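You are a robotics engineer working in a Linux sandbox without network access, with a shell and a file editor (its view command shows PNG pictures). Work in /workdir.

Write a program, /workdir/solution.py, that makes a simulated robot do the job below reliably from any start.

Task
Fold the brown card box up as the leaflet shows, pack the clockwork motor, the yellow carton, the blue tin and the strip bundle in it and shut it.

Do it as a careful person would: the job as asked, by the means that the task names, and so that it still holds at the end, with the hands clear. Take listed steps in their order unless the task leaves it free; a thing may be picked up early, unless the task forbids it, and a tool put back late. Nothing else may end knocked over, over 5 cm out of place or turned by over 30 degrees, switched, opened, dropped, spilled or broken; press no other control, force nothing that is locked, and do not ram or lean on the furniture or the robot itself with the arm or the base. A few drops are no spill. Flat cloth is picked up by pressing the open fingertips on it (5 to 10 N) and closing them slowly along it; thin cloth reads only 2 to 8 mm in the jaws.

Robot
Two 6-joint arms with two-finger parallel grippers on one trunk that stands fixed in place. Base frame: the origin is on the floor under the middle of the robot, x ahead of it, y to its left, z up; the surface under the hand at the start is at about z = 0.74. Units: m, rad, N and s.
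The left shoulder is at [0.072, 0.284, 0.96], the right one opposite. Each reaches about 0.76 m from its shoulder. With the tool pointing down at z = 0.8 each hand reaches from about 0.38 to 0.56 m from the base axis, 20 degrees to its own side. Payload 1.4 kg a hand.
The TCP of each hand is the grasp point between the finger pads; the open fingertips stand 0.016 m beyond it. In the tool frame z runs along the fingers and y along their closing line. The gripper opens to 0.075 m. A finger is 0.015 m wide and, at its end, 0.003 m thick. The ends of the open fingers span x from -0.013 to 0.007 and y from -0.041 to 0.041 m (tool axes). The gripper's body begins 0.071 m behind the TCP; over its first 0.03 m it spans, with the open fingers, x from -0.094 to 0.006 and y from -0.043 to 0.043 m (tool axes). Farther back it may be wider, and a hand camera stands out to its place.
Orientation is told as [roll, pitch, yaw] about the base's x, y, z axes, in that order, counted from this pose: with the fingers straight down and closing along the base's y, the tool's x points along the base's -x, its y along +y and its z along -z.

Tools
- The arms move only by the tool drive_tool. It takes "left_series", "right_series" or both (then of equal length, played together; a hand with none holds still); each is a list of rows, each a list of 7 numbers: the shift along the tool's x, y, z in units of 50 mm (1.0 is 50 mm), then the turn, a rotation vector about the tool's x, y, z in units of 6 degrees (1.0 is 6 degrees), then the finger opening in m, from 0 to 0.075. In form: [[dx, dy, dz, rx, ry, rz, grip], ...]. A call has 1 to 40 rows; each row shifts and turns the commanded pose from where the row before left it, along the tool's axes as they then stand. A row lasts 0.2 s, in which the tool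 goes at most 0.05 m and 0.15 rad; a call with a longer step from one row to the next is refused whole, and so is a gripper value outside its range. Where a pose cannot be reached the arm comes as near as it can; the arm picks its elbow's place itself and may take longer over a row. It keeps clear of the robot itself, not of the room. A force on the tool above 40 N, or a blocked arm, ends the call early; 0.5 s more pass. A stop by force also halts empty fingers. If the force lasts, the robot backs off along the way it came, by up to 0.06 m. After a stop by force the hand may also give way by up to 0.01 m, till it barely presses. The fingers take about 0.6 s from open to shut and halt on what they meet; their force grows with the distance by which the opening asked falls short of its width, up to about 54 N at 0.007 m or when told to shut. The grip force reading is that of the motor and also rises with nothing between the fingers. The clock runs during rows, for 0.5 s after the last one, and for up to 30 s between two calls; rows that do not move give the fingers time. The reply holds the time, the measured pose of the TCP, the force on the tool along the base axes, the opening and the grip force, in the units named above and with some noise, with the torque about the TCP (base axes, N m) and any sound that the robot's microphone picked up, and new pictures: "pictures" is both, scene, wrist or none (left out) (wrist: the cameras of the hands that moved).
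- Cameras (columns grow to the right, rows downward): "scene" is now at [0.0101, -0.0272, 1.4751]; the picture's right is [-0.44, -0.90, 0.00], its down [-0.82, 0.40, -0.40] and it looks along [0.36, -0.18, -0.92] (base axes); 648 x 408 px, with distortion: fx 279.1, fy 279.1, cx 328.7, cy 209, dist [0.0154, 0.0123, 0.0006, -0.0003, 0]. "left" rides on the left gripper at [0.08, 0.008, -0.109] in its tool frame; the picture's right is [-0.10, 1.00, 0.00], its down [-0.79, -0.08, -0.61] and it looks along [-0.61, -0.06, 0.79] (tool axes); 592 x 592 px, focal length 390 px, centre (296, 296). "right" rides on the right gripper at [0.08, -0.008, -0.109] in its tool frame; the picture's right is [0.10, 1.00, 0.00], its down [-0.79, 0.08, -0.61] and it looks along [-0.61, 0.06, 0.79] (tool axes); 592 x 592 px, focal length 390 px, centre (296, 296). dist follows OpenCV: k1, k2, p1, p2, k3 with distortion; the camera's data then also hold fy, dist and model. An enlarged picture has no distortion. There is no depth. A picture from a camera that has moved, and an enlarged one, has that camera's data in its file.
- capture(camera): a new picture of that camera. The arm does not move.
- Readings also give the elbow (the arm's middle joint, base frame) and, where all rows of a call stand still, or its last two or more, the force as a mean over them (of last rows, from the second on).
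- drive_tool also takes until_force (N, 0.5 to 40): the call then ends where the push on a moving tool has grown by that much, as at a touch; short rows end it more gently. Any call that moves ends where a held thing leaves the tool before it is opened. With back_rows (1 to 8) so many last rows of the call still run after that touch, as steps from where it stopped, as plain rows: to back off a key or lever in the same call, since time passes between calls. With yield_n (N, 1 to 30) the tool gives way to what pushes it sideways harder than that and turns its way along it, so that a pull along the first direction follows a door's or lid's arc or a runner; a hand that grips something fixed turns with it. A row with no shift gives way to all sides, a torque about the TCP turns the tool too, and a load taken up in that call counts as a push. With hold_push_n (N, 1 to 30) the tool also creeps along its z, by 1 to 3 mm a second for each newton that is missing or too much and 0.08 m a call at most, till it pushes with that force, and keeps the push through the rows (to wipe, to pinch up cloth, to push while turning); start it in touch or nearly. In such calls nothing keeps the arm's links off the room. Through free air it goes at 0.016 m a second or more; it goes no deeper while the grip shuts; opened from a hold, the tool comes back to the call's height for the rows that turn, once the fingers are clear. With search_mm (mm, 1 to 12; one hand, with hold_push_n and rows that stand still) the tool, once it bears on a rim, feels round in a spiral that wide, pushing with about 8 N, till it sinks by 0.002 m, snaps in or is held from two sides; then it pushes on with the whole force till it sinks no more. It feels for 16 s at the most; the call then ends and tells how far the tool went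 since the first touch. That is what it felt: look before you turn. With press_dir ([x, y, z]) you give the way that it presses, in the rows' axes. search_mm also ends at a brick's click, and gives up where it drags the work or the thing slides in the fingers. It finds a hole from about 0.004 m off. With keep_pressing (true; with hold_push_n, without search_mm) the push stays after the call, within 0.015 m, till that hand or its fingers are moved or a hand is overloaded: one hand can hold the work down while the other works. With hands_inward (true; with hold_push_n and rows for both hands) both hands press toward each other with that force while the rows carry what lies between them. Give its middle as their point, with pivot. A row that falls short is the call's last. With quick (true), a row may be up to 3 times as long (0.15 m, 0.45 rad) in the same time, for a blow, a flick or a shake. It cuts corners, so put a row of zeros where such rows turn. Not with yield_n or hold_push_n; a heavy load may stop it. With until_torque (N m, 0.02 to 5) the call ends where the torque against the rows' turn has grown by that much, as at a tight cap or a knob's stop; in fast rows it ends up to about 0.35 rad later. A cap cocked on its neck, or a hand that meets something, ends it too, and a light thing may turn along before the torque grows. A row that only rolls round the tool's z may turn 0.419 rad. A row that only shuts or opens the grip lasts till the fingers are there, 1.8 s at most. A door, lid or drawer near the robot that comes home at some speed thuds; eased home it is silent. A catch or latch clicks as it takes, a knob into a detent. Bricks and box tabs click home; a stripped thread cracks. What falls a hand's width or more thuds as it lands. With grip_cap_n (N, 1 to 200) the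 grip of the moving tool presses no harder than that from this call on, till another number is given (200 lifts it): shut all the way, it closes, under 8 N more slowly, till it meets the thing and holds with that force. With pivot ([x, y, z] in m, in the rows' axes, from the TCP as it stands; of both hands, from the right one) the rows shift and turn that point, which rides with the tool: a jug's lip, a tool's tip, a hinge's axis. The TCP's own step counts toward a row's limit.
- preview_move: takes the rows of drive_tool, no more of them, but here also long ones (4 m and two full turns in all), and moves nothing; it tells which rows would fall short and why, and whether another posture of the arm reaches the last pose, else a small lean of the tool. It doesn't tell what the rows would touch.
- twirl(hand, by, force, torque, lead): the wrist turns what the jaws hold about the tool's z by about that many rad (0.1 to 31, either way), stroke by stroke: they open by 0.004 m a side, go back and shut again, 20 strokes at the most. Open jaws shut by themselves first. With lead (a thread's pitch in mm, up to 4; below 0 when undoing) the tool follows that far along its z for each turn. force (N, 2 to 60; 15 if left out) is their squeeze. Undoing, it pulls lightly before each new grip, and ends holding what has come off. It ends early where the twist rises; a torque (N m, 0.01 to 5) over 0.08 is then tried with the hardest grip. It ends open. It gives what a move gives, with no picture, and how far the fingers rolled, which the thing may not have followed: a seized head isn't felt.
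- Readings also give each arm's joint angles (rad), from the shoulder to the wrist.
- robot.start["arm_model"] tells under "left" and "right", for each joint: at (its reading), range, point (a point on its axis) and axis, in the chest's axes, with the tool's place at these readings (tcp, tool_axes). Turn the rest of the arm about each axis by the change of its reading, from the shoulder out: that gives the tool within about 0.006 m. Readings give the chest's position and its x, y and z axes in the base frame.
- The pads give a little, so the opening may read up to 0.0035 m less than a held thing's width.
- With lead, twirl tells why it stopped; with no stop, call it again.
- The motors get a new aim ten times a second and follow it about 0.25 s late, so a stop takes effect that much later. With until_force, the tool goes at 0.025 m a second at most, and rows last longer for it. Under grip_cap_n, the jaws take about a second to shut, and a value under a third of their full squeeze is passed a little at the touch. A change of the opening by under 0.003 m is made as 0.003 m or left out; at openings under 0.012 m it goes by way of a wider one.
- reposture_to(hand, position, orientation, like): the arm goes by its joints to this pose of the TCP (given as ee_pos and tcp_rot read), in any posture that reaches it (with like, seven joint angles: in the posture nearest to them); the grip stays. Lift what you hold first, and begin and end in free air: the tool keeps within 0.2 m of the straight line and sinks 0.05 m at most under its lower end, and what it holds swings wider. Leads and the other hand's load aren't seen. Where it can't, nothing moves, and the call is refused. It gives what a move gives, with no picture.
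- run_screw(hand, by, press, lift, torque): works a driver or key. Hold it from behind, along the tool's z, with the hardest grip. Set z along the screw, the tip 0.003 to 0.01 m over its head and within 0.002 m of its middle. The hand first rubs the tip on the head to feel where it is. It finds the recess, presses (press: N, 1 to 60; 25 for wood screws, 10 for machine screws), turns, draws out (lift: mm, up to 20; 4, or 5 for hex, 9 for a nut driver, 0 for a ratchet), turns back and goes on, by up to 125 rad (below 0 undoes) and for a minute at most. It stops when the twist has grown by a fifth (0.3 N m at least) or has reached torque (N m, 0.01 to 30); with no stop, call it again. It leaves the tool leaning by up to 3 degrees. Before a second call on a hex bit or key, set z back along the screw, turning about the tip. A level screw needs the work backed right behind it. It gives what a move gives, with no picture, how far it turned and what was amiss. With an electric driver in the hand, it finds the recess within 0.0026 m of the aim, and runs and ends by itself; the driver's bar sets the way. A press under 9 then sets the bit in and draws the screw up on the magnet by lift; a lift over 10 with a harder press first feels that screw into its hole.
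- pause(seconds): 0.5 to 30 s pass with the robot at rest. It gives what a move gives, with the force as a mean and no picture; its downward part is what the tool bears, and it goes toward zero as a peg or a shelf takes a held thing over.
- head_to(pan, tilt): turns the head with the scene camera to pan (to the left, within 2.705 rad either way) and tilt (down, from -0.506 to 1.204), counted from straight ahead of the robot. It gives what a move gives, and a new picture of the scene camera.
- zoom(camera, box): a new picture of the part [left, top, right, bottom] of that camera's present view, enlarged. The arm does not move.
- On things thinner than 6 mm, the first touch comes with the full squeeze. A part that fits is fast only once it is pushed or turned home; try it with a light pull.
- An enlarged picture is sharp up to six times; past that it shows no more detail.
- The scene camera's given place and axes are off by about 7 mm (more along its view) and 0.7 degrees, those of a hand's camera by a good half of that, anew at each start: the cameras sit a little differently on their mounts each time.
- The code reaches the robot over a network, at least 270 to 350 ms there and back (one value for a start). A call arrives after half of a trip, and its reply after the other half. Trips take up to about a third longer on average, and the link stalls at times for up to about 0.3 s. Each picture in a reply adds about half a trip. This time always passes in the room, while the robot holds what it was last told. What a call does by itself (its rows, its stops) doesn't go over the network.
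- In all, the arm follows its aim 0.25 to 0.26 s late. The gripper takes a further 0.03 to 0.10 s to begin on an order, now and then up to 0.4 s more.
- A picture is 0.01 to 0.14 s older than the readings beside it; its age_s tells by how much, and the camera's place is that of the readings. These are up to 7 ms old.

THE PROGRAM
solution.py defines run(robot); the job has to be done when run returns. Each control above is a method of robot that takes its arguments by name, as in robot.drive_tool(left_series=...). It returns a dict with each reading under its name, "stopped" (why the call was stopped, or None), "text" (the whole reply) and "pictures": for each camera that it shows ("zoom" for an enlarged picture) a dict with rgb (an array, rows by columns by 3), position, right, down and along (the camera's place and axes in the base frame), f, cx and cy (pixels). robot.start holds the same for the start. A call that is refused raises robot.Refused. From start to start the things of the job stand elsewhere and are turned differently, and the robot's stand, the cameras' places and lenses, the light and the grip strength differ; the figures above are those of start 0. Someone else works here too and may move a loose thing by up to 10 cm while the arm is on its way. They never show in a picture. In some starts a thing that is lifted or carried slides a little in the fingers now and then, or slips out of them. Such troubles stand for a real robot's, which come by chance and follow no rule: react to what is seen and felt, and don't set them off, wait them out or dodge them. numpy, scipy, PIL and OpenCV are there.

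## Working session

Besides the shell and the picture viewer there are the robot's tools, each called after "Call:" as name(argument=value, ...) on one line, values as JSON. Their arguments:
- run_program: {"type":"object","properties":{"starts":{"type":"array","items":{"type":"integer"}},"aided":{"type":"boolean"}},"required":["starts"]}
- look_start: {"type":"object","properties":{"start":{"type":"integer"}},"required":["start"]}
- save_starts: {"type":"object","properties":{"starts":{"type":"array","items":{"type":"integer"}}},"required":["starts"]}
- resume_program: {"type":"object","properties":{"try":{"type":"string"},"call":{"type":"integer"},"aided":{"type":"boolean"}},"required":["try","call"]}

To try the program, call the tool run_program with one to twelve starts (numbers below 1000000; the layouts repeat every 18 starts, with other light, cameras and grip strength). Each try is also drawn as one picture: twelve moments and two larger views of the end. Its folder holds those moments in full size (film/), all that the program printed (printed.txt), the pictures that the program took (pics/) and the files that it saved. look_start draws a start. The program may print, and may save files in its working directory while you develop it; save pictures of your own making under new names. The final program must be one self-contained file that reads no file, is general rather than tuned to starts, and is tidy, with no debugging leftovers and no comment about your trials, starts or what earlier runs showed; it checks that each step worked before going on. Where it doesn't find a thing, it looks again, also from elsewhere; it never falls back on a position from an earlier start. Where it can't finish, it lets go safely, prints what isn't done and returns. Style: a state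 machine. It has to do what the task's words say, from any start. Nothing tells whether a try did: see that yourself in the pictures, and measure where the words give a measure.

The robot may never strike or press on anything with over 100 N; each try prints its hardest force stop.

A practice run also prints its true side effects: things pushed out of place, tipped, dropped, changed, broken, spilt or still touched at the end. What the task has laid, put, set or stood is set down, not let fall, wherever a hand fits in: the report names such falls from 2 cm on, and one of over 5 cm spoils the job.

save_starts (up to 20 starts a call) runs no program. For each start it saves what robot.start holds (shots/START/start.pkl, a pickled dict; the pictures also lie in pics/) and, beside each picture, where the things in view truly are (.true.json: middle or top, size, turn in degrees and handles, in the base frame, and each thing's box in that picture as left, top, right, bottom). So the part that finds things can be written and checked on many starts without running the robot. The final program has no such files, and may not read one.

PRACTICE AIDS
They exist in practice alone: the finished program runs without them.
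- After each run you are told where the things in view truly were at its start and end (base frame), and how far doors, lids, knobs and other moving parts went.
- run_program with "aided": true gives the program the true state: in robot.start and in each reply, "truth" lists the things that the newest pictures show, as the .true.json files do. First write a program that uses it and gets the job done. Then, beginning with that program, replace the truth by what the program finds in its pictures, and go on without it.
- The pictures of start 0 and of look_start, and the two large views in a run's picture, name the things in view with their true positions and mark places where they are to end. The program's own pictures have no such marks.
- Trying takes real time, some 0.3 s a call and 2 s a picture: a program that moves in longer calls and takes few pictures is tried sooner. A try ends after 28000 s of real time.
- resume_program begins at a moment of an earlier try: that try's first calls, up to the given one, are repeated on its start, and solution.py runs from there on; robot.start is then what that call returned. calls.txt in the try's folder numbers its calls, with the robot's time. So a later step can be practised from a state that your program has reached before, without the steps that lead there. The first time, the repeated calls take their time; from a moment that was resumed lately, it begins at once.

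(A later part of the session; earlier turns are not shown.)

```bash
cd /workdir && cat prog/5_arm.py
```

```text
# ---------------------------------------------------------------- arms

OPEN = 0.075
FREE = (0, 0, 0)
APEX = np.array([0.006, 0.0, -0.002])


class Failed(Exception):
    """A step did not work out; it may name an earlier state that has to be done again."""

    def __init__(self, why, redo=None):
        super().__init__(why)
        self.redo = redo


class Goal:
    """A true fingertip pose, the opening, and the force with which the hand is to push there."""

    def __init__(self, p, R, grip=0.0, force=FREE):
        self.p, self.R, self.grip, self.force = np.array(p, float), R, grip, np.array(force, float)

    def but(self, shift=(0, 0, 0), **changes):
        return Goal(**(dict(p=self.p + shift, R=self.R, grip=self.grip, force=self.force) | changes))

    def toward(self, other, t):
        return Goal(self.p + t * (other.p - self.p), matrix(t * rotvec(other.R @ self.R.T)) @ self.R,
                    self.grip + t * (other.grip - self.grip), self.force + t * (other.force - self.force))


def above(goal, height, **changes):
    return goal.but(shift=(0, 0, height), force=FREE, **changes)


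def with_approach(*goals):
    return [*goals, *[above(goal, 0.09) for goal in goals]]


class Arm:
    """Turns true poses into commands, and readings into true poses, with the arm's measured faults."""

    def __init__(self, hand, reply):
        self.hand = hand
        self.offset = np.zeros(6)
        self.mount = np.zeros(6)
        self.bias = np.zeros(3)
        self.rebase(reply)

    def reading(self, reply):
        R = Rot.from_euler('xyz', reply[self.hand + '_tcp_rot']).as_matrix() @ DOWN
        return np.array(reply[self.hand + '_ee_pos']) + TIP * R[:, 2], R

    def rebase(self, reply):
        self.command = self.reading(reply)
        self.update(reply)
        self.goal = Goal(self.p, self.R, self.opening * (self.opening > 0.012))

    def update(self, reply):
        self.q = ik(self.hand, *self.reading(reply))[0]
        self.opening = reply[self.hand + '_opening']
        torque = STIFFNESS * (ik(self.hand, *self.command)[0] - self.q)
        self.sag = FLEX * (holding_torque(self.hand, self.q) + torque)
        self.p, self.R = fk(self.hand, self.q + self.offset - self.sag)[:2]
        self.p -= self.bias
        self.force = np.linalg.lstsq(jacobian(self.hand, self.q)[:3].T / [[4], [4], [4], [1], [1], [1]], torque / [4, 4, 4, 1, 1, 1], rcond=None)[0]

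    def joints_for(self, goal):
        q = ik(self.hand, goal.p + self.bias, goal.R)[0]
        torque = jacobian(self.hand, q)[:3].T @ goal.force
        return q - self.offset + FLEX * (holding_torque(self.hand, q) + torque) + torque / STIFFNESS

    def command_for(self, goal):
        """Where a joint would pass its end, the fingertips keep their place and the hand gives up some of its attitude."""
        q = self.joints_for(goal)
        within = np.clip(q, Q_LOW + 0.005, Q_HIGH - 0.005)
        if (q != within).any() and np.abs(q - within).max() < 0.35:
            q = self.joints_for(goal.but(R=fk(self.hand, within)[1] @ fk(self.hand, q)[1].T @ goal.R))
            q = np.clip(q, Q_LOW + 0.005, Q_HIGH - 0.005)
        return fk(self.hand, q)[:2]

    def row(self, goal):
        (p0, R0), (p1, R1) = self.command, self.command_for(goal)
        self.command, self.goal = (p1, R1), goal
        shift = R0.T @ (p1 - TIP * R1[:, 2] - p0 + TIP * R0[:, 2])
        return [*map(float, shift / 0.05), *map(float, rotvec(R0.T @ R1) / np.radians(6)), float(np.clip(goal.grip, 0, OPEN))]

    def camera_change(self, view, q, sag, offset, mount):
        """Shift and turn from where a hand camera is read to be to where it truly is."""
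        (p0, R0), (p1, R1) = fk(self.hand, q)[:2], fk(self.hand, q + offset - sag)[:2]
        position = p1 + R1 @ (mount[:3] + matrix(mount[3:]) @ R0.T @ (view.position - p0))
        return np.r_[position - view.position, rotvec(R1 @ matrix(mount[3:]) @ R0.T)]

    def true_view(self, view):
        return view.moved(self.camera_change(view, self.q, self.sag, self.offset, self.mount))

    def measure_mount(self, view):
        """Finds the camera's place against the open fingertips that it sees."""
        apexes = finger_apexes(view)
        if apexes is None:
            return None
        p, R = fk(self.hand, self.q)[:2]
        rays = np.array([view.ray(apex) @ R for apex in apexes])
        depth = np.linalg.lstsq(np.c_[-rays[0], rays[1]], [0, self.opening + 0.0026, 0], rcond=None)[0]
        error = APEX - (view.position - p) @ R - depth @ rays / 2
        return error if np.abs(error).max() < 0.012 else None


class Rig:
    """Both arms, the cameras, and what is known of the room."""

    def __init__(self, robot):
        self.robot = robot
        self.reply = robot.start
        self.arms = {hand: Arm(hand, robot.start) for hand in HANDS}
        self.gain = {camera: white_balance(camera, picture) for camera, picture in robot.start['pictures'].items()}
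        self.scene = View(robot.start['pictures']['scene'], self.gain['scene'])
        self.scene_change = np.zeros(6)
        self.edge, self.wall = table_extent(self.scene)
        self.wall = max(self.wall, 0.36)
        self.box = self.leaflet = None
        self.things = {}
        self.clicks = self.misfit = 0

    def rows_needed(self, hand, a, b, pace, spin):
        (p0, R0), (p1, R1) = self.arms[hand].command_for(a), self.arms[hand].command_for(b)
        return max(np.linalg.norm(p1 - p0) / pace, np.linalg.norm(rotvec(R0.T @ R1)) / spin)

    def plan(self, tracks, pace, spin):
        now = {hand: self.arms[hand].goal for hand in tracks}
        rows = {hand: [] for hand in tracks}
        for k in range(max(map(len, tracks.values()))):
            then = {hand: track[min(k, len(track) - 1)] for hand, track in tracks.items()}
            count = int(max(self.rows_needed(hand, now[hand], then[hand], pace, spin) for hand in tracks)) + 1
            for hand in tracks:
                rows[hand] += [now[hand].toward(then[hand], (i + 1) / count) for i in range(count)]
            now = then
        return rows

    def move(self, tracks, pace=0.035, spin=0.11, rest=0, carrying=False, **options):
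        """Plays each hand's list of goals in step with the other's; pace and spin are per row, rest is in rows."""
        rows = {hand: goals + goals[-1:] * rest for hand, goals in self.plan(tracks, pace, spin).items()}
        holds, restarts = {hand: [arm.goal] for hand, arm in self.arms.items()}, 0
        while any(rows.values()):
            stop = self.drive({hand: goals[:40] for hand, goals in rows.items()}, options)
            if stop is None:
                rows = {hand: goals[40:] for hand, goals in rows.items()}
                continue
            row = re.search(r'row (\d+)', stop)
            restarts += 1
            if carrying or 'left the tool' not in stop or row is None or restarts > 4:
                raise Failed('a move was cut short: ' + stop)
            rows = self.plan(holds | {hand: goals[int(row[1]) - 1:] for hand, goals in rows.items()}, pace, spin)

    def drive(self, rows, options):
        """One call of the arms' tool. Tells why it was cut short, if it was: the hands then aim at where they are."""
        before = {hand: (arm.command, arm.goal) for hand, arm in self.arms.items()}
        series = {hand + '_series': [self.arms[hand].row(goal) for goal in goals] for hand, goals in rows.items()}
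        try:
            self.reply = self.robot.drive_tool(**series, **options)
        except self.robot.Refused as refusal:
            for hand, arm in self.arms.items():
                arm.command, arm.goal = before[hand]
            raise Failed(f'a move was refused: {refusal}') from refusal
        self.clicks += sum(line.count('click') for line in self.reply['text'].splitlines() if line.startswith('heard'))
        stop, short = self.reply['stopped'], [hand for hand in rows if f'{hand} hand out of reach' in self.reply['text']]
        for hand, arm in self.arms.items():
            (arm.rebase if stop or hand in short else arm.update)(self.reply)
        return stop or ('out of reach' if short else None)

    def settle(self, hand):
        """Gives a free arm its command as a whole pose, which clears what stops and long sums of steps have left in it."""
        arm = self.arms[hand]
        p, R = arm.command
        try:
            self.reply = self.robot.reposture_to(hand=hand, position=list(map(float, p - TIP * R[:, 2])),
                                                 orientation=list(map(float, Rot.from_matrix(R @ DOWN).as_euler('xyz'))),
                                                 like=list(self.reply[hand + '_joint angles']))
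        except self.robot.Refused:
            arm.rebase(self.reply)
        arm.update(self.reply)

    def touch_down(self, hand, goal):
        """Lowers the fingertips on to the surface that their goal lies on, and learns how far their height is off."""
        arm = self.arms[hand]
        for depth in (-0.002, 0.002, 0.006):
            self.move({hand: [goal.but(shift=-depth * Z, force=-1.5 * Z)]}, pace=0.012, rest=1)
            if arm.force[2] < -8:
                break
        error = np.clip(arm.p[2] - goal.p[2], -0.006, 0.009)
        arm.bias[2] += error
        arm.goal = arm.goal.but(shift=-error * Z)
        arm.update(self.reply)

    def ease_off(self, hand):
        """Raises fingertips that bear so hard on the table that they stick to it."""
        arm = self.arms[hand]
        for _ in range(4):
            if arm.force[2] > -6.5:
                break
            arm.bias[2] += 0.001
            self.move({hand: [arm.goal]}, rest=1)

    def hand_view(self, hand):
        return View(self.robot.capture(camera=hand)['pictures'][hand], self.gain[hand])

    def aim_head(self, pan, tilt):
        self.scene = View(self.robot.head_to(pan=pan, tilt=tilt)['pictures']['scene'], self.gain['scene'])
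        self.scene_change = np.zeros(6)

    def wide_view(self):
        return View(self.robot.capture(camera='scene')['pictures']['scene'], self.gain['scene']).moved(self.scene_change)

    def close_view(self, points, margin=8):
        """The head camera's enlarged picture round some points."""
        pixels = self.scene.moved(self.scene_change).project(np.asarray(points))
        low, high = np.maximum(pixels.min(0) - margin, 0), np.minimum(pixels.max(0) + margin, self.scene.size)
        picture = self.robot.zoom(camera='scene', box=[int(v) for v in (*low, *high)])['pictures']['zoom']
        return View(picture, self.gain['scene']).moved(self.scene_change)

    def hidden(self, view):
        """Where the arms and the robot's plate stand in a picture of the head camera."""
        plate = np.array([(x, y, 0.89) for x in (0.05, 0.162) for y in (-0.42, 0.42)])
        mask = silhouette(view, plate, 0, view.rgb.shape[:2])
        for arm in self.arms.values():
            middles, radii = beads(capsules(arm.hand, arm.q + arm.offset, arm.opening), 12)
            sizes = (radii + 0.015) * view.focal[0] / np.maximum((middles - view.position) @ view.axes[2], 0.05)
            for pixel, size in zip(np.clip(view.project(middles), -1e4, 1e4), sizes):
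                cv2.circle(mask, (int(pixel[0]), int(pixel[1])), int(size), 1, -1)
        return mask > 0


def calibrate(rig, box, shots):
    """Fits the blank's place and the faults of arms and cameras to the places found for the cameras."""
    guess = box.pose

    def misfit(x):
        centre, spin = box.origin + [x[0], x[1], 0], rot(Z, x[2])
        parts = [x[3:6] / 0.005, x[6:9] / 0.008]
        for i in range(2):
            parts += [x[9 + 9 * i:15 + 9 * i] / [0.01, 0.01, 0.025, 0.03, 0.03, 0.04], x[15 + 9 * i:18 + 9 * i] / 0.005]
        for hand, view, q, sag, found, weight in shots:
            if hand is None:
                change = x[3:9]
            else:
                arm, own = rig.arms[hand], x[9 + 9 * HANDS.index(hand):][:9]
                change = arm.camera_change(view, q, sag, own[:6], np.r_[arm.mount[:3], own[6:]])
            position = box.origin + spin.T @ (view.position + change[:3] - centre)
            parts.append(weight @ np.r_[position - view.position - found[:3], rotvec(spin.T @ matrix(change[3:]) @ matrix(found[3:]).T)])
        return np.concatenate(parts)

    fit = least_squares(misfit, np.zeros(27), loss='soft_l1', f_scale=2.0, x_scale=0.005, max_nfev=20)
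    x = fit.x
    rig.scene_change = x[3:9]
    for i, hand in enumerate(HANDS):
        arm = rig.arms[hand]
        arm.offset, arm.mount[3:] = x[9 + 9 * i:15 + 9 * i], x[15 + 9 * i:18 + 9 * i]
        arm.goal = Goal(*fk(hand, ik(hand, *arm.command)[0] + arm.offset - arm.sag)[:2], arm.goal.grip)
        arm.update(rig.reply)
    return Box(guess[0] + x[0], guess[1] + x[1], guess[2] + np.degrees(x[2]))


def shot(rig, hand, view, box):
    """One picture's evidence for calibrate, or None if the blank's outline is not found in it."""
    if hand is None:
        found, play = locate_camera(view, box, (20, 8, 4, 3), np.repeat([0.01, 0.015], 3)), 1e-8 * np.eye(6)
        q = sag = None
    else:
        found = locate_camera(view, box, (45, 25, 12, 6, 3, 3), np.repeat([0.012, 0.06], 3))
        q, sag = rig.arms[hand].q, rig.arms[hand].sag
        _, _, places, axes = fk(hand, q)
        lever = np.vstack([np.cross(axes, view.position - places).T, axes.T])
        play = lever @ lever.T * 0.0025 ** 2 + 1e-7 * np.eye(6)
    if found is None:
        return None
    spread = np.linalg.inv(found[1] + np.eye(6)) + play
    return hand, view, q, sag, found[0], np.linalg.cholesky(np.linalg.inv(spread)).T
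```

```bash
cd /workdir && cat prog/3_see.py prog/4_fit.py
```

```text
# ---------------------------------------------------------------- pictures

LEAFLET = 0.185


class View:
    """A picture with its camera. The rows of axes are the picture's right, its down and its line of sight."""

    def __init__(self, picture, gain):
        self.rgb = np.asarray(picture['rgb'], np.float32) * np.float32(gain)
        self.position = np.array(picture['position'], float)
        self.axes = matrix(rotvec(np.array([picture[k] for k in ('right', 'down', 'along')], float)))
        self.focal = np.array([picture['f'], picture.get('fy', picture['f'])])
        self.centre = np.array([picture['cx'], picture['cy']], float)
        self.dist = picture.get('dist')
        self.size = np.array(self.rgb.shape[1::-1])

    def moved(self, change):
        view = object.__new__(View)
        view.__dict__.update(self.__dict__, position=self.position + change[:3], axes=self.axes @ matrix(change[3:6]).T)
        return view

    def project(self, points):
        local = (points - self.position) @ self.axes.T
        xy = local[..., :2] / np.maximum(local[..., 2:], 1e-3)
        if self.dist is not None:
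            k1, k2, p1, p2, k3 = self.dist
            x, y = xy[..., 0], xy[..., 1]
            r2 = x * x + y * y
            radial = 1 + r2 * (k1 + r2 * (k2 + r2 * k3))
            xy = np.stack([x * radial + 2 * p1 * x * y + p2 * (r2 + 2 * x * x), y * radial + p1 * (r2 + 2 * y * y) + 2 * p2 * x * y], -1)
        return self.centre + self.focal * xy

    def ray(self, pixel):
        return unit(np.r_[(np.asarray(pixel) - self.centre) / self.focal, 1.0] @ self.axes)

    def shows(self, pixels, margin=3):
        return ((pixels > margin) & (pixels < self.size - margin)).all(-1)

    def sample(self, pixels):
        at = np.clip(pixels - 0.5, -9, 2000).astype(np.float32)
        return cv2.remap(self.rgb, at[..., 0], at[..., 1], cv2.INTER_LINEAR)


def white_balance(camera, picture):
    """Gains that turn grey things grey: the walls and arms for the head camera, the gripper's body for a hand's."""
    rgb = np.asarray(picture['rgb'], float)
    pixels = rgb.reshape(-1, 3)
    bright = pixels.sum(1) > np.percentile(pixels.sum(1), 75)
    grey = np.median(pixels[bright], 0) if camera == 'scene' else rgb[510:, 130:460].mean((0, 1))
    return grey.mean() / grey


def warmth(rgb):
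    """About 0.16 on the brown card, 0 on the robot and -0.1 on the table."""
    return (rgb[..., 0] - rgb[..., 2]) / (rgb.sum(-1) + 10)


def is_card(rgb):
    red, green, blue = np.moveaxis(rgb, -1, 0)
    return (warmth(rgb) > 0.09) & (warmth(rgb) < 0.27) & (green > blue + 0.25 * (red - blue)) & (green < red + 3)


def is_table(rgb):
    red, green, blue = np.moveaxis(rgb, -1, 0)
    return (warmth(rgb) < -0.045) & (green > red + 0.3 * (blue - red))


def table_grid(cell, x_range=(0.05, 0.85), y_range=(-0.75, 0.7), height=0.0):
    x, y = np.meshgrid(np.arange(*x_range, cell), np.arange(*y_range, cell), indexing='ij')
    return np.stack([x, y, np.full_like(x, TABLE + height)], -1)


def find_blank(view, cell=0.006):
    """The flat blank's place, roughly, by laying its outline over the table seen from above."""
    grid = table_grid(cell, (-0.3, 1.15), (-0.8, 0.8))
    rgb = view.sample(view.project(grid))
    evidence = is_card(rgb).astype(np.float32) - (warmth(rgb) < -0.04)
    half = int(0.37 / cell)
    best = (0.0, None)
    for yaw in range(0, 360, 3):
        mask = np.zeros((2 * half + 1,) * 2, np.uint8)
        for panel in PANELS.values():
            corners = np.array(panel[3]) @ turn(Z, yaw)[:2, :2].T / 1000 / cell + half
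            cv2.fillPoly(mask, [np.round(corners[:, ::-1] * 16).astype(np.int32)], 1, shift=4)
        pattern = 2.0 * mask - cv2.dilate(mask, np.ones((7, 7), np.uint8))
        score = cv2.matchTemplate(evidence, pattern.astype(np.float32), cv2.TM_CCORR) / mask.sum()
        i, j = np.unravel_index(score.argmax(), score.shape)
        if score[i, j] > best[0]:
            best = (score[i, j], Box(*grid[i + half, j + half, :2], yaw))
    return best[1] if best[0] > 0.55 else None


def blank_outline(box):
    points = np.vstack([EDGES[name][0] for name in PANELS])
    normals = np.vstack([EDGES[name][1] for name in PANELS])
    free = ~np.any([inside(panel[3], points + 4 * normals) for panel in PANELS.values()], 0)
    return box.on('base', np.c_[points[free], np.full(free.sum(), CARD)]), np.c_[normals[free], np.zeros(free.sum())] @ box.R.T


def image_normals(view, points, outward, tangent):
    pixels = view.project(points)
    along = view.project(points + 0.001 * tangent) - pixels
    normals = along[:, ::-1] * [1, -1] / (np.linalg.norm(along, axis=1, keepdims=True) + 1e-9)
    return pixels, normals * np.sign(((view.project(points + 0.001 * outward) - pixels) * normals).sum(1, keepdims=True))


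def card_rim(view, pixels, normals, reach):
    """Along each normal, the place where card gives way to table, and whether there is one."""
    steps = np.arange(-reach - 4, reach + 10.1, 0.5)
    rgb = view.sample(pixels[:, None] + normals[:, None] * steps[:, None])
    warm = warmth(rgb)
    fall = -ndimage.gaussian_filter1d(rgb[..., 0] - rgb[..., 2], 1.5, axis=1, order=1)
    fits = (np.roll(warm, 6, 1) > 0.09) & (np.min([np.roll(warm, -k, 1) for k in (6, 10, 14, 19)], 0) < -0.035)
    score = np.where(fits & (np.abs(steps) <= reach), fall, 0)
    rows, k = np.arange(len(pixels)), np.clip(score.argmax(1), 1, len(steps) - 2)
    before, peak, after = fall[rows, k - 1], fall[rows, k], fall[rows, k + 1]
    offset = steps[k] + 0.5 * np.clip((before - after) / (2 * (before - 2 * peak + after) - 1e-9), -1, 1)
    return pixels + normals * offset[:, None], (score[rows, k] > 1.5) & view.shows(pixels)


def locate_camera(view, box, reaches, spread):
    """Shift and turn of the camera that lay the flat blank's outline on the picture, with their weight matrix."""
    points, outward = blank_outline(box)
    change = np.zeros(6)
    for reach in reaches:
        pixels, normals = image_normals(view.moved(change), points, outward, np.cross(Z, outward))
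        rim, found = card_rim(view, pixels, normals, reach)
        if found.sum() < 40:
            return None

        def misfit(x):
            return np.r_[((view.moved(x).project(points[found]) - rim[found]) * normals[found]).sum(1), x / spread]

        fit = least_squares(misfit, change, loss='cauchy', f_scale=max(reach / 5, 0.6), x_scale=0.002, max_nfev=12)
        change = fit.x
    if np.percentile(np.abs(fit.fun), 70) > 0.8:
        return None
    return change, fit.jac[:-6].T @ fit.jac[:-6]


def finger_apexes(view):
    """Pixels of the two open fingertips in a hand camera's picture with card behind them."""
    warm = cv2.GaussianBlur(warmth(view.rgb), (0, 0), 0.8)
    apexes = []
    for left in (150, 360):
        window = warm[205:310, left:left + 90]
        finger, card = np.percentile(window[-30:], 10), np.median(window[:20])
        mask = cv2.resize(window, None, fx=4, fy=4, interpolation=cv2.INTER_CUBIC) < (finger + card) / 2
        labels, _ = ndimage.label(cv2.morphologyEx(mask.astype(np.uint8), cv2.MORPH_OPEN, np.ones((9, 9), np.uint8)))
        v, u = np.nonzero(labels == np.bincount(labels[-1], minlength=2)[1:].argmax() + 1)
        if card - finger < 0.06 or len(v) < 2000 or v.min() < 8:
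            return None
        top = v < v.min() + 16
        apexes.append((left + (u[top].mean() + 0.5) / 4, 205 + (v[top].mean() + 0.5) / 4))
    return np.array(apexes)


def table_extent(view, cell=0.002):
    """The table's near edge (x) and its left end (y). An edge that the robot's own plate hides counts as lying under it."""
    grid = table_grid(cell, y_range=(-0.9, 0.9))
    blue = cv2.morphologyEx(is_table(view.sample(view.project(grid))).astype(np.uint8), cv2.MORPH_OPEN, np.ones((7, 7), np.uint8))
    labels, _ = ndimage.label(blue)
    seen = (np.bincount(labels.ravel()) > 1500)[labels] & (labels > 0)
    middle = seen[:, np.abs(grid[0, :, 1] + 0.05) < 0.35]
    first = np.percentile(grid[middle.argmax(0)[middle.any(0)], 0, 0], 20)
    return (1.028 * first if first > 0.207 else 0.15), np.percentile(grid[seen][:, 1], 99.9)


def find_leaflet(view, hidden, cell=0.005):
    """The middle of the leaflet's foot and its yaw: table before it and on both flanks, paper beyond it."""
    grid = table_grid(cell, (0.3, 1.0), (-0.8, 0.7))
    pixels = view.project(grid)
    rgb = view.sample(pixels)
    covered = cv2.remap(hidden.astype(np.uint8), *np.moveaxis(pixels, -1, 0).astype(np.float32), cv2.INTER_NEAREST) > 0
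    evidence = np.where(is_table(rgb), 1, np.where(is_card(rgb) | covered, 0, -1)).astype(np.float32)
    offsets = np.stack(np.meshgrid(np.arange(-20, 21), np.arange(-52, 53), indexing='ij'), -1) * cell
    best = (-np.inf, None)
    for yaw in np.arange(-18, 18.1, 1.5):
        beyond, along = np.moveaxis(offsets @ turn(Z, yaw)[:2, :2], -1, 0)
        flank = (np.abs(along) > LEAFLET + 0.015) & (np.abs(along) < LEAFLET + 0.06) & (beyond > 0)
        pattern = (np.abs(beyond) < 0.022) * (3.0 * flank - np.clip(beyond / cell, -1, 1) * (np.abs(along) < LEAFLET))
        score = cv2.matchTemplate(evidence, pattern.astype(np.float32), cv2.TM_CCORR)
        i, j = np.unravel_index(score.argmax(), score.shape)
        if score[i, j] > best[0]:
            best = (score[i, j], Box(*grid[i + 20, j + 52, :2], yaw))
    return best[1]


# ---------------------------------------------------------------- the things to pack

SIZES = {'clockwork motor': (64, 42, 22), 'yellow carton': (62, 42, 22), 'blue tin': (47, 47, 22), 'strip bundle': (89, 13, 17)}


def colour_of(name, rgb):
    red, green, blue = np.moveaxis(rgb / (rgb.sum(-1, keepdims=True) + 10), -1, 0)
    return {'clockwork motor': (red > 0.42) & (green < 0.275),
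            'yellow carton': (blue < 0.175) & (green > 0.33),
            'blue tin': (blue > 0.415) & (red < 0.235) & (green < 0.31),
            'strip bundle': (green > red + 0.07) & (green > blue + 0.05)}[name]


def corners_of(name):
    """A thing's corners round the middle of its foot (mm)."""
    length, width, height = SIZES[name]
    if length == width:
        rim = [(length / 2 * np.cos(a), length / 2 * np.sin(a)) for a in np.arange(16) * np.pi / 8]
    else:
        rim = mirrored([(length / 2, -width / 2), (length / 2, width / 2)])
    return np.array([(x, y, z) for x, y in rim for z in (0, height)])


def silhouette(view, points, corner, shape):
    mask = np.zeros(shape, np.uint8)
    pixels = np.clip(np.round((view.project(points) - corner - 0.5) * 16), -1e5, 1e5).astype(np.int32)
    return cv2.fillConvexPoly(mask, cv2.convexHull(pixels), 1, shift=4)


def spot_thing(view, name, plausible):
    """The largest patch of a thing's colour that lies at a plausible place: that place, and the patch's pixels."""
    scale = view.focal[0] / (view.position[2] - TABLE) / 1000
    mask = colour_of(name, cv2.GaussianBlur(view.rgb, (0, 0), 0.6 + 0.4 * scale)).astype(np.uint8)
    mask = cv2.morphologyEx(mask, cv2.MORPH_OPEN, np.ones((2 + int(1.5 * scale),) * 2, np.uint8))
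    labels, count = ndimage.label(cv2.dilate(mask, np.ones((int(36 * scale) + 1,) * 2, np.uint8)))
    labels *= mask
    areas = np.bincount(labels.ravel(), minlength=count + 1)[1:]
    for label in np.argsort(-areas)[:5]:
        pixels = np.argwhere(labels == label + 1)[:, ::-1]
        ray = view.ray(pixels.mean(0) + 0.5)
        distance = (TABLE + SIZES[name][2] / 1500 - view.position[2]) / min(ray[2], -0.05)
        place = view.position + distance * ray
        if areas[label] * (1000 * distance / view.focal[0]) ** 2 > 0.1 * np.prod(SIZES[name][:2]) and plausible(place):
            return place, pixels
    return None


def measure_thing(view, name, plausible):
    """A thing's pose and the share of its outline that is in view, or None."""
    found = spot_thing(view, name, plausible)
    if found is None:
        return None
    place, pixels = found
    margin = int(0.05 * view.focal[0] / np.linalg.norm(place - view.position)) + 4
    low, high = np.maximum(pixels.min(0) - margin, 0), pixels.max(0) + margin
    rgb = view.rgb[low[1]:high[1], low[0]:high[0]]
    patch = cv2.fillConvexPoly(np.zeros(rgb.shape[:2], np.uint8), cv2.convexHull((pixels - low).astype(np.int32)), 1)
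    fill = np.where(patch, 1.0, np.where(is_table(rgb) | is_card(rgb), -1.0, -0.3))
    corners = corners_of(name)

    def cover(pose):
        return silhouette(view, Box(*pose).on('base', corners), low, patch.shape)

    def score(pose):
        return float((cover(pose) * fill).sum())

    pose = max((np.r_[place[:2], yaw] for yaw in range(0, 180, 12)), key=score)
    for step in (6, 3, 1.5, 0.7):
        ways = np.diag([0.001, 0.001, 1.0]) @ turn(Z, -pose[2]) * step
        while (better := max([pose, *(pose + ways), *(pose - ways)], key=score)) is not pose:
            pose = better
    whole = cv2.contourArea(cv2.convexHull(view.project(Box(*pose).on('base', corners)).astype(np.float32)))
    return Box(*pose), float((cover(pose) * patch).sum()) / whole


# ---------------------------------------------------------------- measuring the box

SLABS = {name: np.array([(x, y, z) for x, y in panel[3] if y > -199 for z in (0, CARD)]) for name, panel in PANELS.items()}
FLUTES = {name: (np.c_[points, np.full(len(points), CARD / 2)][abs(normals[:, 0]) > 0.5], normals[abs(normals[:, 0]) > 0.5] @ np.eye(2, 3))
          for name, (points, normals) in EDGES.items()}


def shape_of(angles):
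    """The panels' corners, and points and normals of the cut edges that show their flutes, in the box's axes (m)."""
    box = Box(0, 0, 0, angles)
    corners, points, normals = [], [], []
    for name in PANELS:
        R, shift = box.frame(name)
        corners.append(SLABS[name] @ R.T / 1000 + shift)
        points.append(FLUTES[name][0] @ R.T / 1000 + shift)
        normals.append(FLUTES[name][1] @ R.T)
    return np.vstack(corners), np.cumsum([len(c) for c in corners])[:-1], np.vstack(points), np.vstack(normals)


class Sight:
    """What one picture says about the box: where card is, where it is not, and where cut edges are."""

    def __init__(self, view, hidden, leaflet):
        self.view = view
        self.scale = view.focal[0] / np.linalg.norm(view.position - [0.4, 0, TABLE]) / 1000
        rgb = cv2.GaussianBlur(view.rgb, (0, 0), 0.7)
        closed = cv2.morphologyEx(rgb, cv2.MORPH_CLOSE, np.ones((int(2.5 * self.scale) * 2 + 3,) * 2, np.uint8))
        near_card = is_card(closed)
        dark = (1 - rgb.sum(-1) / (closed.sum(-1) + 1)) * near_card
        table = is_table(rgb)
        self.fill = np.where(is_card(rgb) | (dark > 0.3) & ~table, 1.0, np.where(table, -1.0, np.where(hidden, 0.0, -0.4))).astype(np.float32)
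        paper = silhouette(view, leaflet.on('base', [(z / 4, y, z) for y in (-195, 195) for z in (4, 330)]), 0, table.shape) > 0
        self.fill[paper] = np.minimum(self.fill[paper], 0)
        slots = ndimage.binary_dilation(near_card & (warmth(rgb) < -0.02) & (rgb.sum(-1) > 0.5 * closed.sum(-1)), iterations=2)
        self.cut = cv2.GaussianBlur((np.clip(dark - 0.1, 0, 0.4) * ~paper * ~slots).astype(np.float32), (0, 0), 1.6 * self.scale)

    def covered(self, shape, pose):
        pixels = self.view.project(shape[0] @ turn(Z, pose[2]).T + [*pose[:2], 0])
        mask = np.zeros(self.fill.shape, np.uint8)
        for corners in np.split(np.clip(np.round((pixels - 0.5) * 16), -1e5, 1e5).astype(np.int32), shape[1]):
            cv2.fillConvexPoly(mask, cv2.convexHull(corners), 1, shift=4)
        return mask

    def score(self, shape, pose):
        """How well a box of this shape at this pose explains the picture, in square mm."""
        R = turn(Z, pose[2])
        points = shape[2] @ R.T + [*pose[:2], 0]
        towards = self.view.position - points
        facing = np.clip(3 * (towards * (shape[3] @ R.T)).sum(1) / np.linalg.norm(towards, axis=1), 0, 1)
        at = (self.view.project(points) - 0.5).astype(np.float32)[None]
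        edges = cv2.remap(self.cut, at[..., 0], at[..., 1], cv2.INTER_LINEAR)[0] @ facing
        return float(np.vdot(self.fill, self.covered(shape, pose).astype(np.float32))) / self.scale ** 2 + 80 * edges

    def misfit(self, box):
        """The share of the box's outline that lies on table, or that has card just outside it."""
        mask = self.covered(shape_of(box.angles), box.pose)
        near, far = (np.ones((int(k * self.scale) * 2 + 1,) * 2, np.uint8) for k in (4, 10))
        inner, outer = cv2.erode(mask, near) > cv2.erode(mask, far), cv2.dilate(mask, far) > cv2.dilate(mask, near)
        return ((self.fill[inner] == -1).sum() + (self.fill[outer] == 1).sum()) / (np.abs(self.fill[inner]) == 1).sum().clip(1)

    def search(self, box, reach=0.12, spin=32):
        """The best pose on a wide grid round the one given."""
        shape, steps = shape_of(box.angles), np.arange(-reach, reach + 0.001, 0.015)
        poses = [box.pose + (dx, dy, da) for dx in steps for dy in steps for da in range(-spin, spin + 1, 8)]
        return Box(*max(poses, key=lambda pose: self.score(shape, pose)), box.angles)

    def fit(self, box, groups):
        """Settles the box's pose and some of its angles. A group gives the ranges of creases that are tried together."""
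        names = [name for group in groups for name in group]
        low, high = np.array([(-9, 9), (-9, 9), (-999, 999)] + [span for group in groups for span in group.values()]).T
        first = np.r_[box.pose, [box.angles[name] for name in names]]
        units = np.r_[0.001, 0.001, 0.3, np.ones(len(names))]
        known = {}

        def as_box(values):
            return Box(*values[:3], box.angles | dict(zip(names, values[3:])))

        def merit(values):
            key = tuple(values[3:])
            if key not in known:
                known[key] = shape_of(as_box(values).angles)
            return self.score(known[key], values[:3]) - 0.25 * np.abs((values - first) / units).sum()

        def climb(values, axes, steps):
            best = merit(values)
            for step in steps:
                while True:
                    start = values
                    for way in np.diag(units * step)[axes]:
                        for other in np.clip([values + way, values - way], low, high):
                            if (score := merit(other)) > best:
                                best, values = score, other
                    if values is start:
                        break
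                    while (score := merit(other := np.clip(2 * values - start, low, high))) > best:
                        best, start, values = score, values, other
            return values

        def scan(values, group):
            axes = [3 + names.index(name) for name in group]
            step = 2 * len(axes)
            spans = [np.arange(low[k] + (values[k] - low[k]) % step, high[k] + 0.1, step) for k in axes]
            grid = np.stack(np.meshgrid(*spans), -1).reshape(-1, len(axes))
            tries = np.tile(values, (len(grid) + 1, 1))
            tries[1:, axes] = grid
            return max(tries, key=merit)

        values = climb(first, slice(None), (4,))
        for steps in ((4, 2), (2, 1, 0.5)):
            for group in groups:
                values = scan(values, group)
            values = climb(values, slice(None), steps)
        return as_box(values)
```

```bash
cd /workdir && cat prog/6_plan.py; sed -n 1,200p prog/7_steps.py
```

```text
# ---------------------------------------------------------------- poses

AHEAD = Box(0, 0, 180)
BLADE = np.array([(6 - t * (13 + 0.75 * h), s * (3 + 0.123 * h), -h) for h in range(0, 80, 5) for t in np.linspace(0, 1, 5) for s in (1, -1)])


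def cos_sin(degrees):
    return np.cos(np.radians(degrees)), np.sin(np.radians(degrees))


def other_hand(hand):
    return HANDS[1 - HANDS.index(hand)]


def attitude(box, hand, lean, pitch, yaw):
    """Tool axes: the hand leans to its own side, pitches away from the robot, and has its camera toward the robot at yaw 0."""
    return box.tool(-SIDE[hand] * yaw, SIDE[hand] * lean, pitch)


def fingertip(box, point, R, grip=0.0, force=FREE, pad=None):
    """A goal in the box's axes for the shut fingertips, or for the tip of the finger on the side that pad points to."""
    p = box.at(*point) - 0.005 * np.clip(-5 * R[2, 0], -1, 1) * R[:, 0]
    if pad is not None:
        p -= np.sign(R[:, 1] @ box.R @ pad) * grip / 2 * R[:, 1]
    return Goal(p, R, grip, box.R @ np.array(force, float))


def finger(box, hand, point, lean, pitch, yaw, grip=0.0, force=FREE, pad=None):
    return fingertip(box, point, attitude(box, hand, lean, pitch, yaw), grip, force, pad)


def lengthwise(box, hand, y, z, lean, pitch, grip, force=FREE, pad=None):
    """A goal on the blank's middle line with the jaws closing along it; pad is the outer finger unless it is given."""
    R = turn(box.R @ X, SIDE[hand] * lean) @ box.tool(0, 0, pitch)
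    return fingertip(box, (0, y, z), R, grip, force, -SIDE[hand] * Y if pad is None else pad)


def first_touch(box, name, spot, R):
    """Where the shut fingers, with their tips at a spot of the flat blank, reach deepest into a panel's outer face (mm)."""
    M, shift = box.frame(name)
    local = np.vstack([(box.on(name, (*spot, 0)) + BLADE @ R.T / 1000 - shift) @ M * 1000, (*spot, 0)])
    local = local[inside(PANELS[name][3], local)]
    return local[local[:, 2].argmax()]


def against(box, name, spot, R, force=0.0, gap=0.0):
    """A goal for the shut fingers to lie against a panel's outer face."""
    inward = box.frame(name)[0][:, 2]
    return Goal(box.on(name, (*spot, -first_touch(box, name, spot, R)[2] - gap)), R, 0.0, inward * force)


def clamp(box, name, spot, facing, slant, grip=0.0, force=FREE):
    """A goal for the jaws on both faces of a panel, reaching in from the lid's end of the blank."""
    R = box.frame(name)[0] @ turn(Z, slant) @ np.column_stack([facing * X, facing * Z, -Y])
    return Goal(box.on(name, (*spot, CARD / 2)) + 0.003 * R[:, 0], R, grip, box.R @ np.array(force, float))


# ---------------------------------------------------------------- planning


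def panel_points(name, step=14.0):
    corners = np.array(PANELS[name][3], float)
    grid = np.stack(np.meshgrid(*[np.arange(a + 3, b, step) for a, b in zip(corners.min(0), corners.max(0))]), -1).reshape(-1, 2)
    points = np.vstack([grid[inside(corners, grid)], EDGES[name][0][::2], corners])
    return np.c_[points, np.full(len(points), CARD / 2)]


POINTS = {name: panel_points(name) for name in PANELS}
NOTHING = np.empty((0, 3))


def card_points(box):
    return np.vstack([box.on(name, POINTS[name]) for name in PANELS])


def raised_card(*boxes):
    points = np.vstack([card_points(box) for box in boxes])
    return points[points[:, 2] > TABLE + 0.015]


def thing_points(things):
    """Points on the tops of the things."""
    points = [NOTHING]
    for name, thing in things.items():
        rim = corners_of(name)[1::2]
        rim = np.vstack([rim + t * (np.roll(rim, 1, 0) - rim) for t in np.arange(0, 1, len(rim) / 16)])
        points.append(thing.on('base', np.vstack([rim, rim * [0.5, 0.5, 1]])))
    return np.vstack(points)


def leaflet_distance(rig, points):
    if rig.leaflet is None:
        return np.ones(len(points))
    beyond, along, height = rig.leaflet.local(points).T / 1000
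    return np.max([0.24 * height - beyond, np.abs(along) - LEAFLET, height - 0.32], 0)


def links(rig, hand, goals):
    """Capsules of an arm at its goals, both where it is told to go and where it comes to lie."""
    postures = [(rig.arms[hand].joints_for(goal), goal.grip) for goal in goals]
    postures += [(ik(hand, goal.p, goal.R)[0], goal.grip) for goal in goals if goal.force.any()]
    return np.vstack([capsules(hand, *posture) for posture in postures])


def room(rig, hand, goals, other=None, avoid=NOTHING, handled=NOTHING, load=0.0):
    """The least room (m) that an arm has at these goals: to its joints' ends, the robot, the room and the other arm's links.

    The whole arm, and a load of the given radius, keeps off the points to avoid; only the fingers may meet handled ones."""
    arm = rig.arms[hand]
    trees = [cKDTree(points) for points in (avoid, handled)]
    least = np.inf
    for goal in goals:
        told, (lies, play) = arm.joints_for(goal), ik(hand, goal.p, goal.R)
        least = min(least, 0.15 * min(play, (told - Q_LOW).min(), (Q_HIGH - told).min(), told[2] - FORE_BEND - 0.15))
        if least < -0.02:
            return least
        told, lies = capsules(hand, told, goal.grip), capsules(hand, lies, goal.grip)
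        (body, radii), (fingers, widths) = beads(lies[2:-4]), beads(lies[-4:], 9)
        whole, sizes = np.vstack([body, fingers, goal.p]), np.r_[radii, widths, load]
        least = min(least, body_clearance(told), body_clearance(lies), (body[:, 2] - radii).min() - TABLE - 0.005,
                    rig.wall + 0.02 - (body[:, 1] + radii).max(), (leaflet_distance(rig, whole) - sizes).min(),
                    (trees[0].query(whole, distance_upper_bound=0.09)[0] - sizes).min(),
                    (trees[1].query(body, distance_upper_bound=0.09)[0] - radii).min())
        if other is not None:
            least = min(least, clearance(np.vstack([told, lies]), other) - 0.01)
    return least


def choose(room_of, *ranges, enough=0.02):
    """Settings, one from each range, that leave enough room or else the most; a range lists its values by preference."""
    picks = (0,) * len(ranges)
    known = {}

    def merit(picks):
        if picks not in known:
            known[picks] = min(room_of(*[values[k] for values, k in zip(ranges, picks)]), enough) - 0.0006 * sum(picks)
        return known[picks]

    while merit(picks) < enough - 0.001:
        best = max([picks[:i] + (k,) + picks[i + 1:] for i, values in enumerate(ranges) for k in range(len(values))], key=merit)
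        if merit(best) <= merit(picks) < enough / 5:
            best = max(map(tuple, np.random.default_rng(len(known)).integers(list(map(len, ranges)), size=(40, len(ranges)))), key=merit)
        if merit(best) <= merit(picks):
            break
        picks = best
    return [values[k] for values, k in zip(ranges, picks)]


def travel(rig, hand, goal, load=0.0, **options):
    """Takes a hand through free air to a goal, on an arch over what is in the way."""
    start = rig.arms[hand].goal
    q0, q1 = ik(hand, start.p, start.R)[0], ik(hand, goal.p, goal.R)[0]
    other = links(rig, other_hand(hand), [rig.arms[other_hand(hand)].goal])
    card = NOTHING if rig.box is None else raised_card(rig.box)

    def way(up, ahead, aside):
        goals = []
        for t in np.linspace(0, 1, 11)[1:]:
            p, R = fk(hand, q0 + t * (q1 - q0))[:2]
            grip = start.grip + t * (goal.grip - start.grip)
            goals.append(Goal(p + np.sin(np.pi * t) ** 0.7 * np.array([ahead, aside, up]) * (t < 1), R, grip))
        return goals

    def space(*arch):
        goals = way(*arch)[:-1]
        return min(room(rig, hand, goals, other, card, load=load), min(g.p[2] for g in goals) - TABLE - 0.025 - load)

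    rig.move({hand: way(*choose(space, (0, 0.03, 0.06, 0.1, 0.14), (0, 0.04, -0.04, 0.08, -0.08), (0, 0.05, -0.05)))},
             pace=0.045, spin=0.14, carrying=load > 0, **options)


def lag(rig, hand):
    """How far, on the level, a hand has come to rest short of its goal."""
    return (rig.arms[hand].goal.p - rig.arms[hand].p) * (X + Y)


def check_arrival(rig, hand, within=0.016):
    if np.linalg.norm(rig.arms[hand].goal.p - rig.arms[hand].p) > within:
        raise Failed('the hand was held up on its way')


def park(rig, hand):
    """Takes a hand out of the head camera's view of the table."""
    arm = rig.arms[hand]
    place = (0.33, min(rig.wall - 0.13, 0.36) if hand == 'left' else -0.44, 1.03)
    for _ in range(2):
        if np.linalg.norm(arm.goal.p - place) < 0.01:
            return
        travel(rig, hand, Goal(place, attitude(AHEAD, hand, 0, 15, 0), arm.goal.grip))
        rig.settle(hand)


def let_go(rig):
    """Frees both hands from whatever they hold or press on, and parks them."""
    def here(hand):
        arm = rig.arms[hand]
        return Goal(arm.p, arm.R, min(arm.opening + 0.02, OPEN) if arm.opening > 0.001 else 0.0)

    def withdraw(hand):
        start = rig.arms[hand].goal

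        def clear(back, up, ahead):
            return start.but(shift=up * Z + ahead * X - back * start.R[:, 2], force=FREE)

        if start.p[2] < TABLE + 0.25:
            other = links(rig, other_hand(hand), [rig.arms[other_hand(hand)].goal])
            way = choose(lambda *way: room(rig, hand, [clear(*way)], other), (0.06, 0.03, 0), (0.02, 0.05, 0.08), (0, 0.02), enough=0.005)
            rig.move({hand: [clear(*way)]}, pace=0.02)
        park(rig, hand)

    def relax():
        rig.move({hand: [here(hand)] for hand in HANDS}, pace=0.02, rest=1, grip_cap_n=200)

    waiting = [relax] + [partial(withdraw, hand) for hand in HANDS]
    for _ in range(3):
        for move in list(waiting):
            try:
                move()
                waiting.remove(move)
            except Failed as trouble:
                print(f'letting go: {trouble}')


class Stroke:
    """Goals that a hand runs through in one go. It may have to end within some way of its goal, with card in the jaws,
    on the table or skimming it."""

    def __init__(self, *goals, pace=0.035, rest=0, within=np.inf, grips=False, lands=False, skims=False):
        self.goals, self.pace, self.rest = list(goals), pace, rest
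        self.within, self.grips, self.lands, self.skims = within, grips, lands, skims


def key_goals(strokes):
    return strokes[0].goals[:1] + [goal for stroke in strokes for goal in stroke.goals[::-2]]


def play(rig, hand, strokes):
    for stroke in strokes:
        if stroke.lands:
            rig.touch_down(hand, *stroke.goals)
        else:
            rig.move({hand: stroke.goals}, pace=stroke.pace, rest=stroke.rest)
        if stroke.skims:
            rig.ease_off(hand)
        check_arrival(rig, hand, stroke.within)
        if stroke.grips and not 0.0008 < rig.arms[hand].opening < 0.012:
            raise Failed('the jaws did not get the card')


def perform(rig, hand, strokes):
    """Goes to the strokes' start and plays them; the first stroke leads through free air."""
    travel(rig, hand, strokes[0].goals[0])
    check_arrival(rig, hand, 0.022)
    play(rig, hand, strokes[:1])
    check_arrival(rig, hand)
    play(rig, hand, strokes[1:])


def arrange(rig, hand, strokes, ways, hold, stances, card, enough=0.012):
    """Settings for one hand's strokes and for the other hand's hold that keep them clear of each other and of the room."""
    helper, things = other_hand(hand), thing_points(rig.things) - 0.01 * Z
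    avoid, other = np.vstack([things, card]), None
    for _ in range(2):
        way = choose(lambda *way: room(rig, hand, key_goals(strokes(*way)), other, things), *ways, enough=enough)
        busy = links(rig, hand, key_goals(strokes(*way)))
        stance = choose(lambda *stance: min(room(rig, helper, [hold(*stance)], busy, avoid),
                                            room(rig, helper, [above(hold(*stance), 0.09)]) + 0.015), *stances)
        other = links(rig, helper, [hold(*stance)])
        if clearance(busy, other) > 0.012:
            break
    return way, stance


# ---------------------------------------------------------------- looking

SIDE_RANGE, EAR_RANGE, INNER_RANGE, WING_RANGE, FLAP_RANGE = (60, 98), (-30, 120), (-5, 105), (-10, 110), (-20, 100)
FRONT_RANGES, LID_RANGES = {'front': (0, 92), 'top': (0, 95)}, {'back': (0, 92), 'lid': (-6, 92)}
SURVEY = ((90, 70, 0, 10, 0.23, 32), (110, 90, 30, 0, 0.3, 20), (100, 45, 20, 20, 0.33, 20), (90, 0, 25, 10, 0.3, 20),
          (120, 10, -5, 20, 0.28, 20), (30, 30, 10, 10, 0.23, 32))


def sight_of(rig, box, margin=0):
    corners = [box.at(x, y, z) for x in (-155 - margin, 155 + margin) for y in (-205 - margin, 340 + margin) for z in (0, 60)]
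    view = rig.close_view(np.vstack([corners, card_points(box)]), 3)
    return Sight(view, rig.hidden(view), rig.leaflet)


def loose_creases(box):
    """The creases that can still move, in groups that are measured together, with their ranges."""
    groups = [LID_RANGES, {'flap': FLAP_RANGE}]
    for side in ('near', 'far'):
        groups += [{side + ' wing': WING_RANGE}, {side + ' back ear': EAR_RANGE}]
        groups += [{side: (0, 98)}, {side + ' front ear': EAR_RANGE}] * int(box.angles['front'] < 80)
    return groups + [FRONT_RANGES, {'inner': INNER_RANGE}] * int(box.angles['front'] < 80)


def look(rig, *groups):
    """Measures the box's pose and the given creases. If that does not explain the picture, it looks round wider and at all creases."""
    sight = sight_of(rig, rig.box)
    box = sight.fit(rig.box, groups)
    if sight.misfit(box) > 0.06:
        moved = sight_of(rig, rig.box, 130).search(rig.box)
        other = sight_of(rig, moved, 15)
        moved = other.fit(moved, groups)
        if other.misfit(moved) < sight.misfit(box):
            sight, box = other, moved
    if sight.misfit(box) > 0.06:
        box = min(box, sight.fit(box, loose_creases(box)), key=sight.misfit)
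    if sight.misfit(box) > 0.25:
        raise Failed('the box cannot be made out')
    rig.box, rig.misfit = box, sight.misfit(box)
    return box.angles


def check_unmoved(rig):
    sight = sight_of(rig, rig.box)
    if sight.misfit(rig.box) > 0.1 + rig.misfit:
        raise Failed('the box has moved')


def looking_at(rig, hand, target, yaw, lean, pitch, distance, off_axis):
    """A pose near the one given from which the hand's camera has target this far off the fingers' direction, or None."""
    c, s = cos_sin(off_axis)
    other = links(rig, other_hand(hand), [rig.arms[other_hand(hand)].goal])

    def goal(*change):
        R = attitude(AHEAD, hand, *np.add((lean, pitch, yaw), change))
        return Goal(target - R @ ([0.08, 0, -0.125] + distance * np.array([-s, 0, c])), R, OPEN)

    def space(*change):
        return min(room(rig, hand, [goal(*change)], other, raised_card(rig.box)), goal(*change).p[2] - TABLE - 0.04)

    change = choose(space, (0, 10, -10, 20), (0, 10, -10, 20, -20, 30, -30), (0, 20, -20, 40, -40))
    return goal(*change) if space(*change) > 0.008 else None


def on_table(rig, place):
    beyond, along, _ = rig.leaflet.local(place) / 1000
    on_leaflet = beyond > 0.02 and abs(along) < LEAFLET + 0.5 * beyond
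    return not on_leaflet and rig.edge - 0.02 < place[0] < 0.85 and -0.8 < place[1] < rig.wall + 0.05


def survey(rig):
    """Finds the blank, the table, the leaflet and the things, and calibrates cameras and arms on the blank's outline."""
    first = rig.scene
    for hand in HANDS:
        park(rig, hand)
    for pan in (-0.1, -0.35, 0.15):
        rig.aim_head(pan, 1.1)
        box = find_blank(rig.scene)
        view = box and rig.close_view(blank_outline(box)[0])
        shots = [box and shot(rig, None, view, box)]
        if shots[0]:
            break
    else:
        raise Failed('the flat blank is not in view')
    rig.box = box = calibrate(rig, box, shots)
    shots = [shot(rig, None, view, box)]
    rig.leaflet = find_leaflet(rig.scene.moved(rig.scene_change), rig.hidden(rig.scene))
    for hand, arm in rig.arms.items():
        mounts = []
        for along, *pose in SURVEY:
            goal = looking_at(rig, hand, box.at(0, 70 - SIDE[hand] * along, 0), *pose)
            if goal is not None:
                travel(rig, hand, goal)
                view = rig.hand_view(hand)
                mounts.append(arm.measure_mount(view))
                shots.append(shot(rig, hand, view, box))
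        arm.mount[:3] = np.mean([mount for mount in mounts if mount is not None] or [np.zeros(3)], 0)
        park(rig, hand)
    shots = [found for found in shots if found]
    rig.box = calibrate(rig, box, shots)
    check_unmoved(rig)
    if min(sum(found[0] == hand for found in shots) for hand in HANDS) < 2:
        raise Failed('a hand camera saw too little of the blank')
    scene = rig.scene.moved(rig.scene_change)
    rig.leaflet = find_leaflet(scene, rig.hidden(scene))
    rig.edge, end = table_extent(scene)
    rig.wall = max(rig.wall, end)
    for name in SIZES:
        found = [measure_thing(view, name, partial(on_table, rig)) for view in (scene, first)]
        if any(found):
            rig.things[name] = max(filter(None, found), key=lambda sighting: sighting[1])[0]


# ---------------------------------------------------------------- holding and shifting the box

RIM = np.vstack([np.c_[EDGES[name][0][::3], np.zeros(len(EDGES[name][0][::3]))] for name in PANELS])
FINGER_ROOM = np.array([(0, -215, 0), (0, -250, 0), (0, 350, 0), (0, 385, 0), (165, 20, 0), (-165, -25, 0)])
STANCES = ((25, 15, 35, 5, 45), (0, 10, -10, 20, -20, 30), (90, 70, 110, 50, 130))


def table_edge(rig, box):
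    """How far the table reaches toward the robot from the middle of the base, across the near side (mm)."""
    return box.local(np.array([rig.edge, box.at(150, 20, 0)[1], TABLE]))[0]


def awkwardness(rig, box, things):
    """How badly a place suits the folding. A flat blank also needs room for the finger that first lifts its near edge."""
    flat = rig.box.angles['near'] < 40
    x, y, yaw = box.pose
    rim, edge = box.on('base', RIM), table_edge(rig, box)
    leaflet = 1000 * leaflet_distance(rig, rim).min()
    gaps = [1000 * things.query(points[:, :2], distance_upper_bound=0.03)[0].min() for points in (rim, box.on('base', FINGER_ROOM))]
    shortfalls = [(6, (372 if flat else 345) - 1000 * x), (2, 1000 * x - 460), (6, 6 - leaflet), (0.3 if flat else 2, 28 - leaflet),
                  (3, 100 - edge), (3 * flat, min(edge - 124, 178 - edge)), (2, 12 - gaps[0]), (0.7, 25 - gaps[1])]
    return 200 * abs(x - 0.41) + 100 * abs(y + 0.01) + 2 * abs(yaw - 180) + sum(weight * max(short, 0) for weight, short in shortfalls)


def slide(rig, target, push=8.0):
    """Draws the blank over the table with a fingertip of each hand."""
    start, tracks = rig.box, {}
    for hand, y in (('left', -45), ('right', 200)):
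        way = (target.at(0, y, 0) - start.at(0, y, 0))
        pull = 0.5 * push * way / (np.linalg.norm(way) + 0.005)

        def track(*stance):
            steps = [finger(Box(*(start.pose + t * (target.pose - start.pose))), hand, (0, y, CARD), *stance, force=(0, 0, -push))
                     for t in np.linspace(0, 1, 5)]
            return steps[:1] + [goal.but(force=goal.force + pull) for goal in steps]

        other = links(rig, 'left', tracks['left'][::5]) if tracks else None
        tracks[hand] = track(*choose(lambda *stance: room(rig, hand, with_approach(*track(*stance)[::5]), other, raised_card(start)), *STANCES))
    for hand in HANDS:
        perform(rig, hand, [Stroke(above(tracks[hand][0], 0.09), above(tracks[hand][0], 0.02))])
    check_unmoved(rig)
    rig.move({hand: [above(track[0], 0.002), track[0]] for hand, track in tracks.items()}, pace=0.012)
    landed = {hand: lag(rig, hand) for hand in HANDS}
    rig.move(tracks, pace=0.012, rest=1)
    for _ in range(5):
        short = {hand: tracks[hand][-1].p - arm.goal.p + lag(rig, hand) - landed[hand] for hand, arm in rig.arms.items()}
        if max(map(np.linalg.norm, short.values())) < 0.004:
            break
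        rig.move({hand: [arm.goal.but(shift=short[hand])] for hand, arm in rig.arms.items()}, pace=0.008, rest=1)
    rig.move({hand: [Goal(arm.p + height * Z, arm.goal.R) for height in (0.003, 0.09)] for hand, arm in rig.arms.items()}, pace=0.02)
    rig.box = Box(*(start.pose + 0.85 * (target.pose - start.pose)), start.angles)
    for hand in HANDS:
        park(rig, hand)
    look(rig)


def place_blank(rig, slack):
    things = cKDTree(thing_points(rig.things)[:, :2])
    places = [Box(x, y, yaw) for x in np.arange(0.345, 0.475, 0.005) for y in np.arange(-0.13, 0.12, 0.02) for yaw in (175, 180, 185)]
    target = min(places, key=lambda place: awkwardness(rig, place, things))
    for count in range(6):
        if awkwardness(rig, rig.box, things) < awkwardness(rig, target, things) + slack * (1 + count / 2):
            return
        slide(rig, target)


def hold_down(rig, hand, goal):
    perform(rig, hand, [Stroke(above(goal, 0.09), above(goal, 0.015))])
    check_unmoved(rig)
    rig.move({hand: [above(goal, 0.004), goal]}, pace=0.02)


def lift_off(rig, hand):
    goal = rig.arms[hand].goal
    rig.move({hand: [above(goal, 0.005), above(goal, 0.09)]})
    park(rig, hand)


@contextmanager
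def base_held(rig, strokes, ways, *shapes, brace=0.0):
    """The right hand presses the base down. Yields the settings for the left one's strokes, which take the card through the shapes."""
    def hold(x, y, *stance):
        return finger(rig.box, 'right', (x, y, CARD), *stance, force=(0, 0, -17))

    card = raised_card(rig.box, *map(rig.box.folded, shapes))
    way, stance = arrange(rig, 'left', strokes, ways, hold, ((-15, 0, 15), (45, 60, 30), (30, 40, 20, 48), *STANCES[1:]), card)
    hold_down(rig, 'right', hold(*stance))
    if brace:
```

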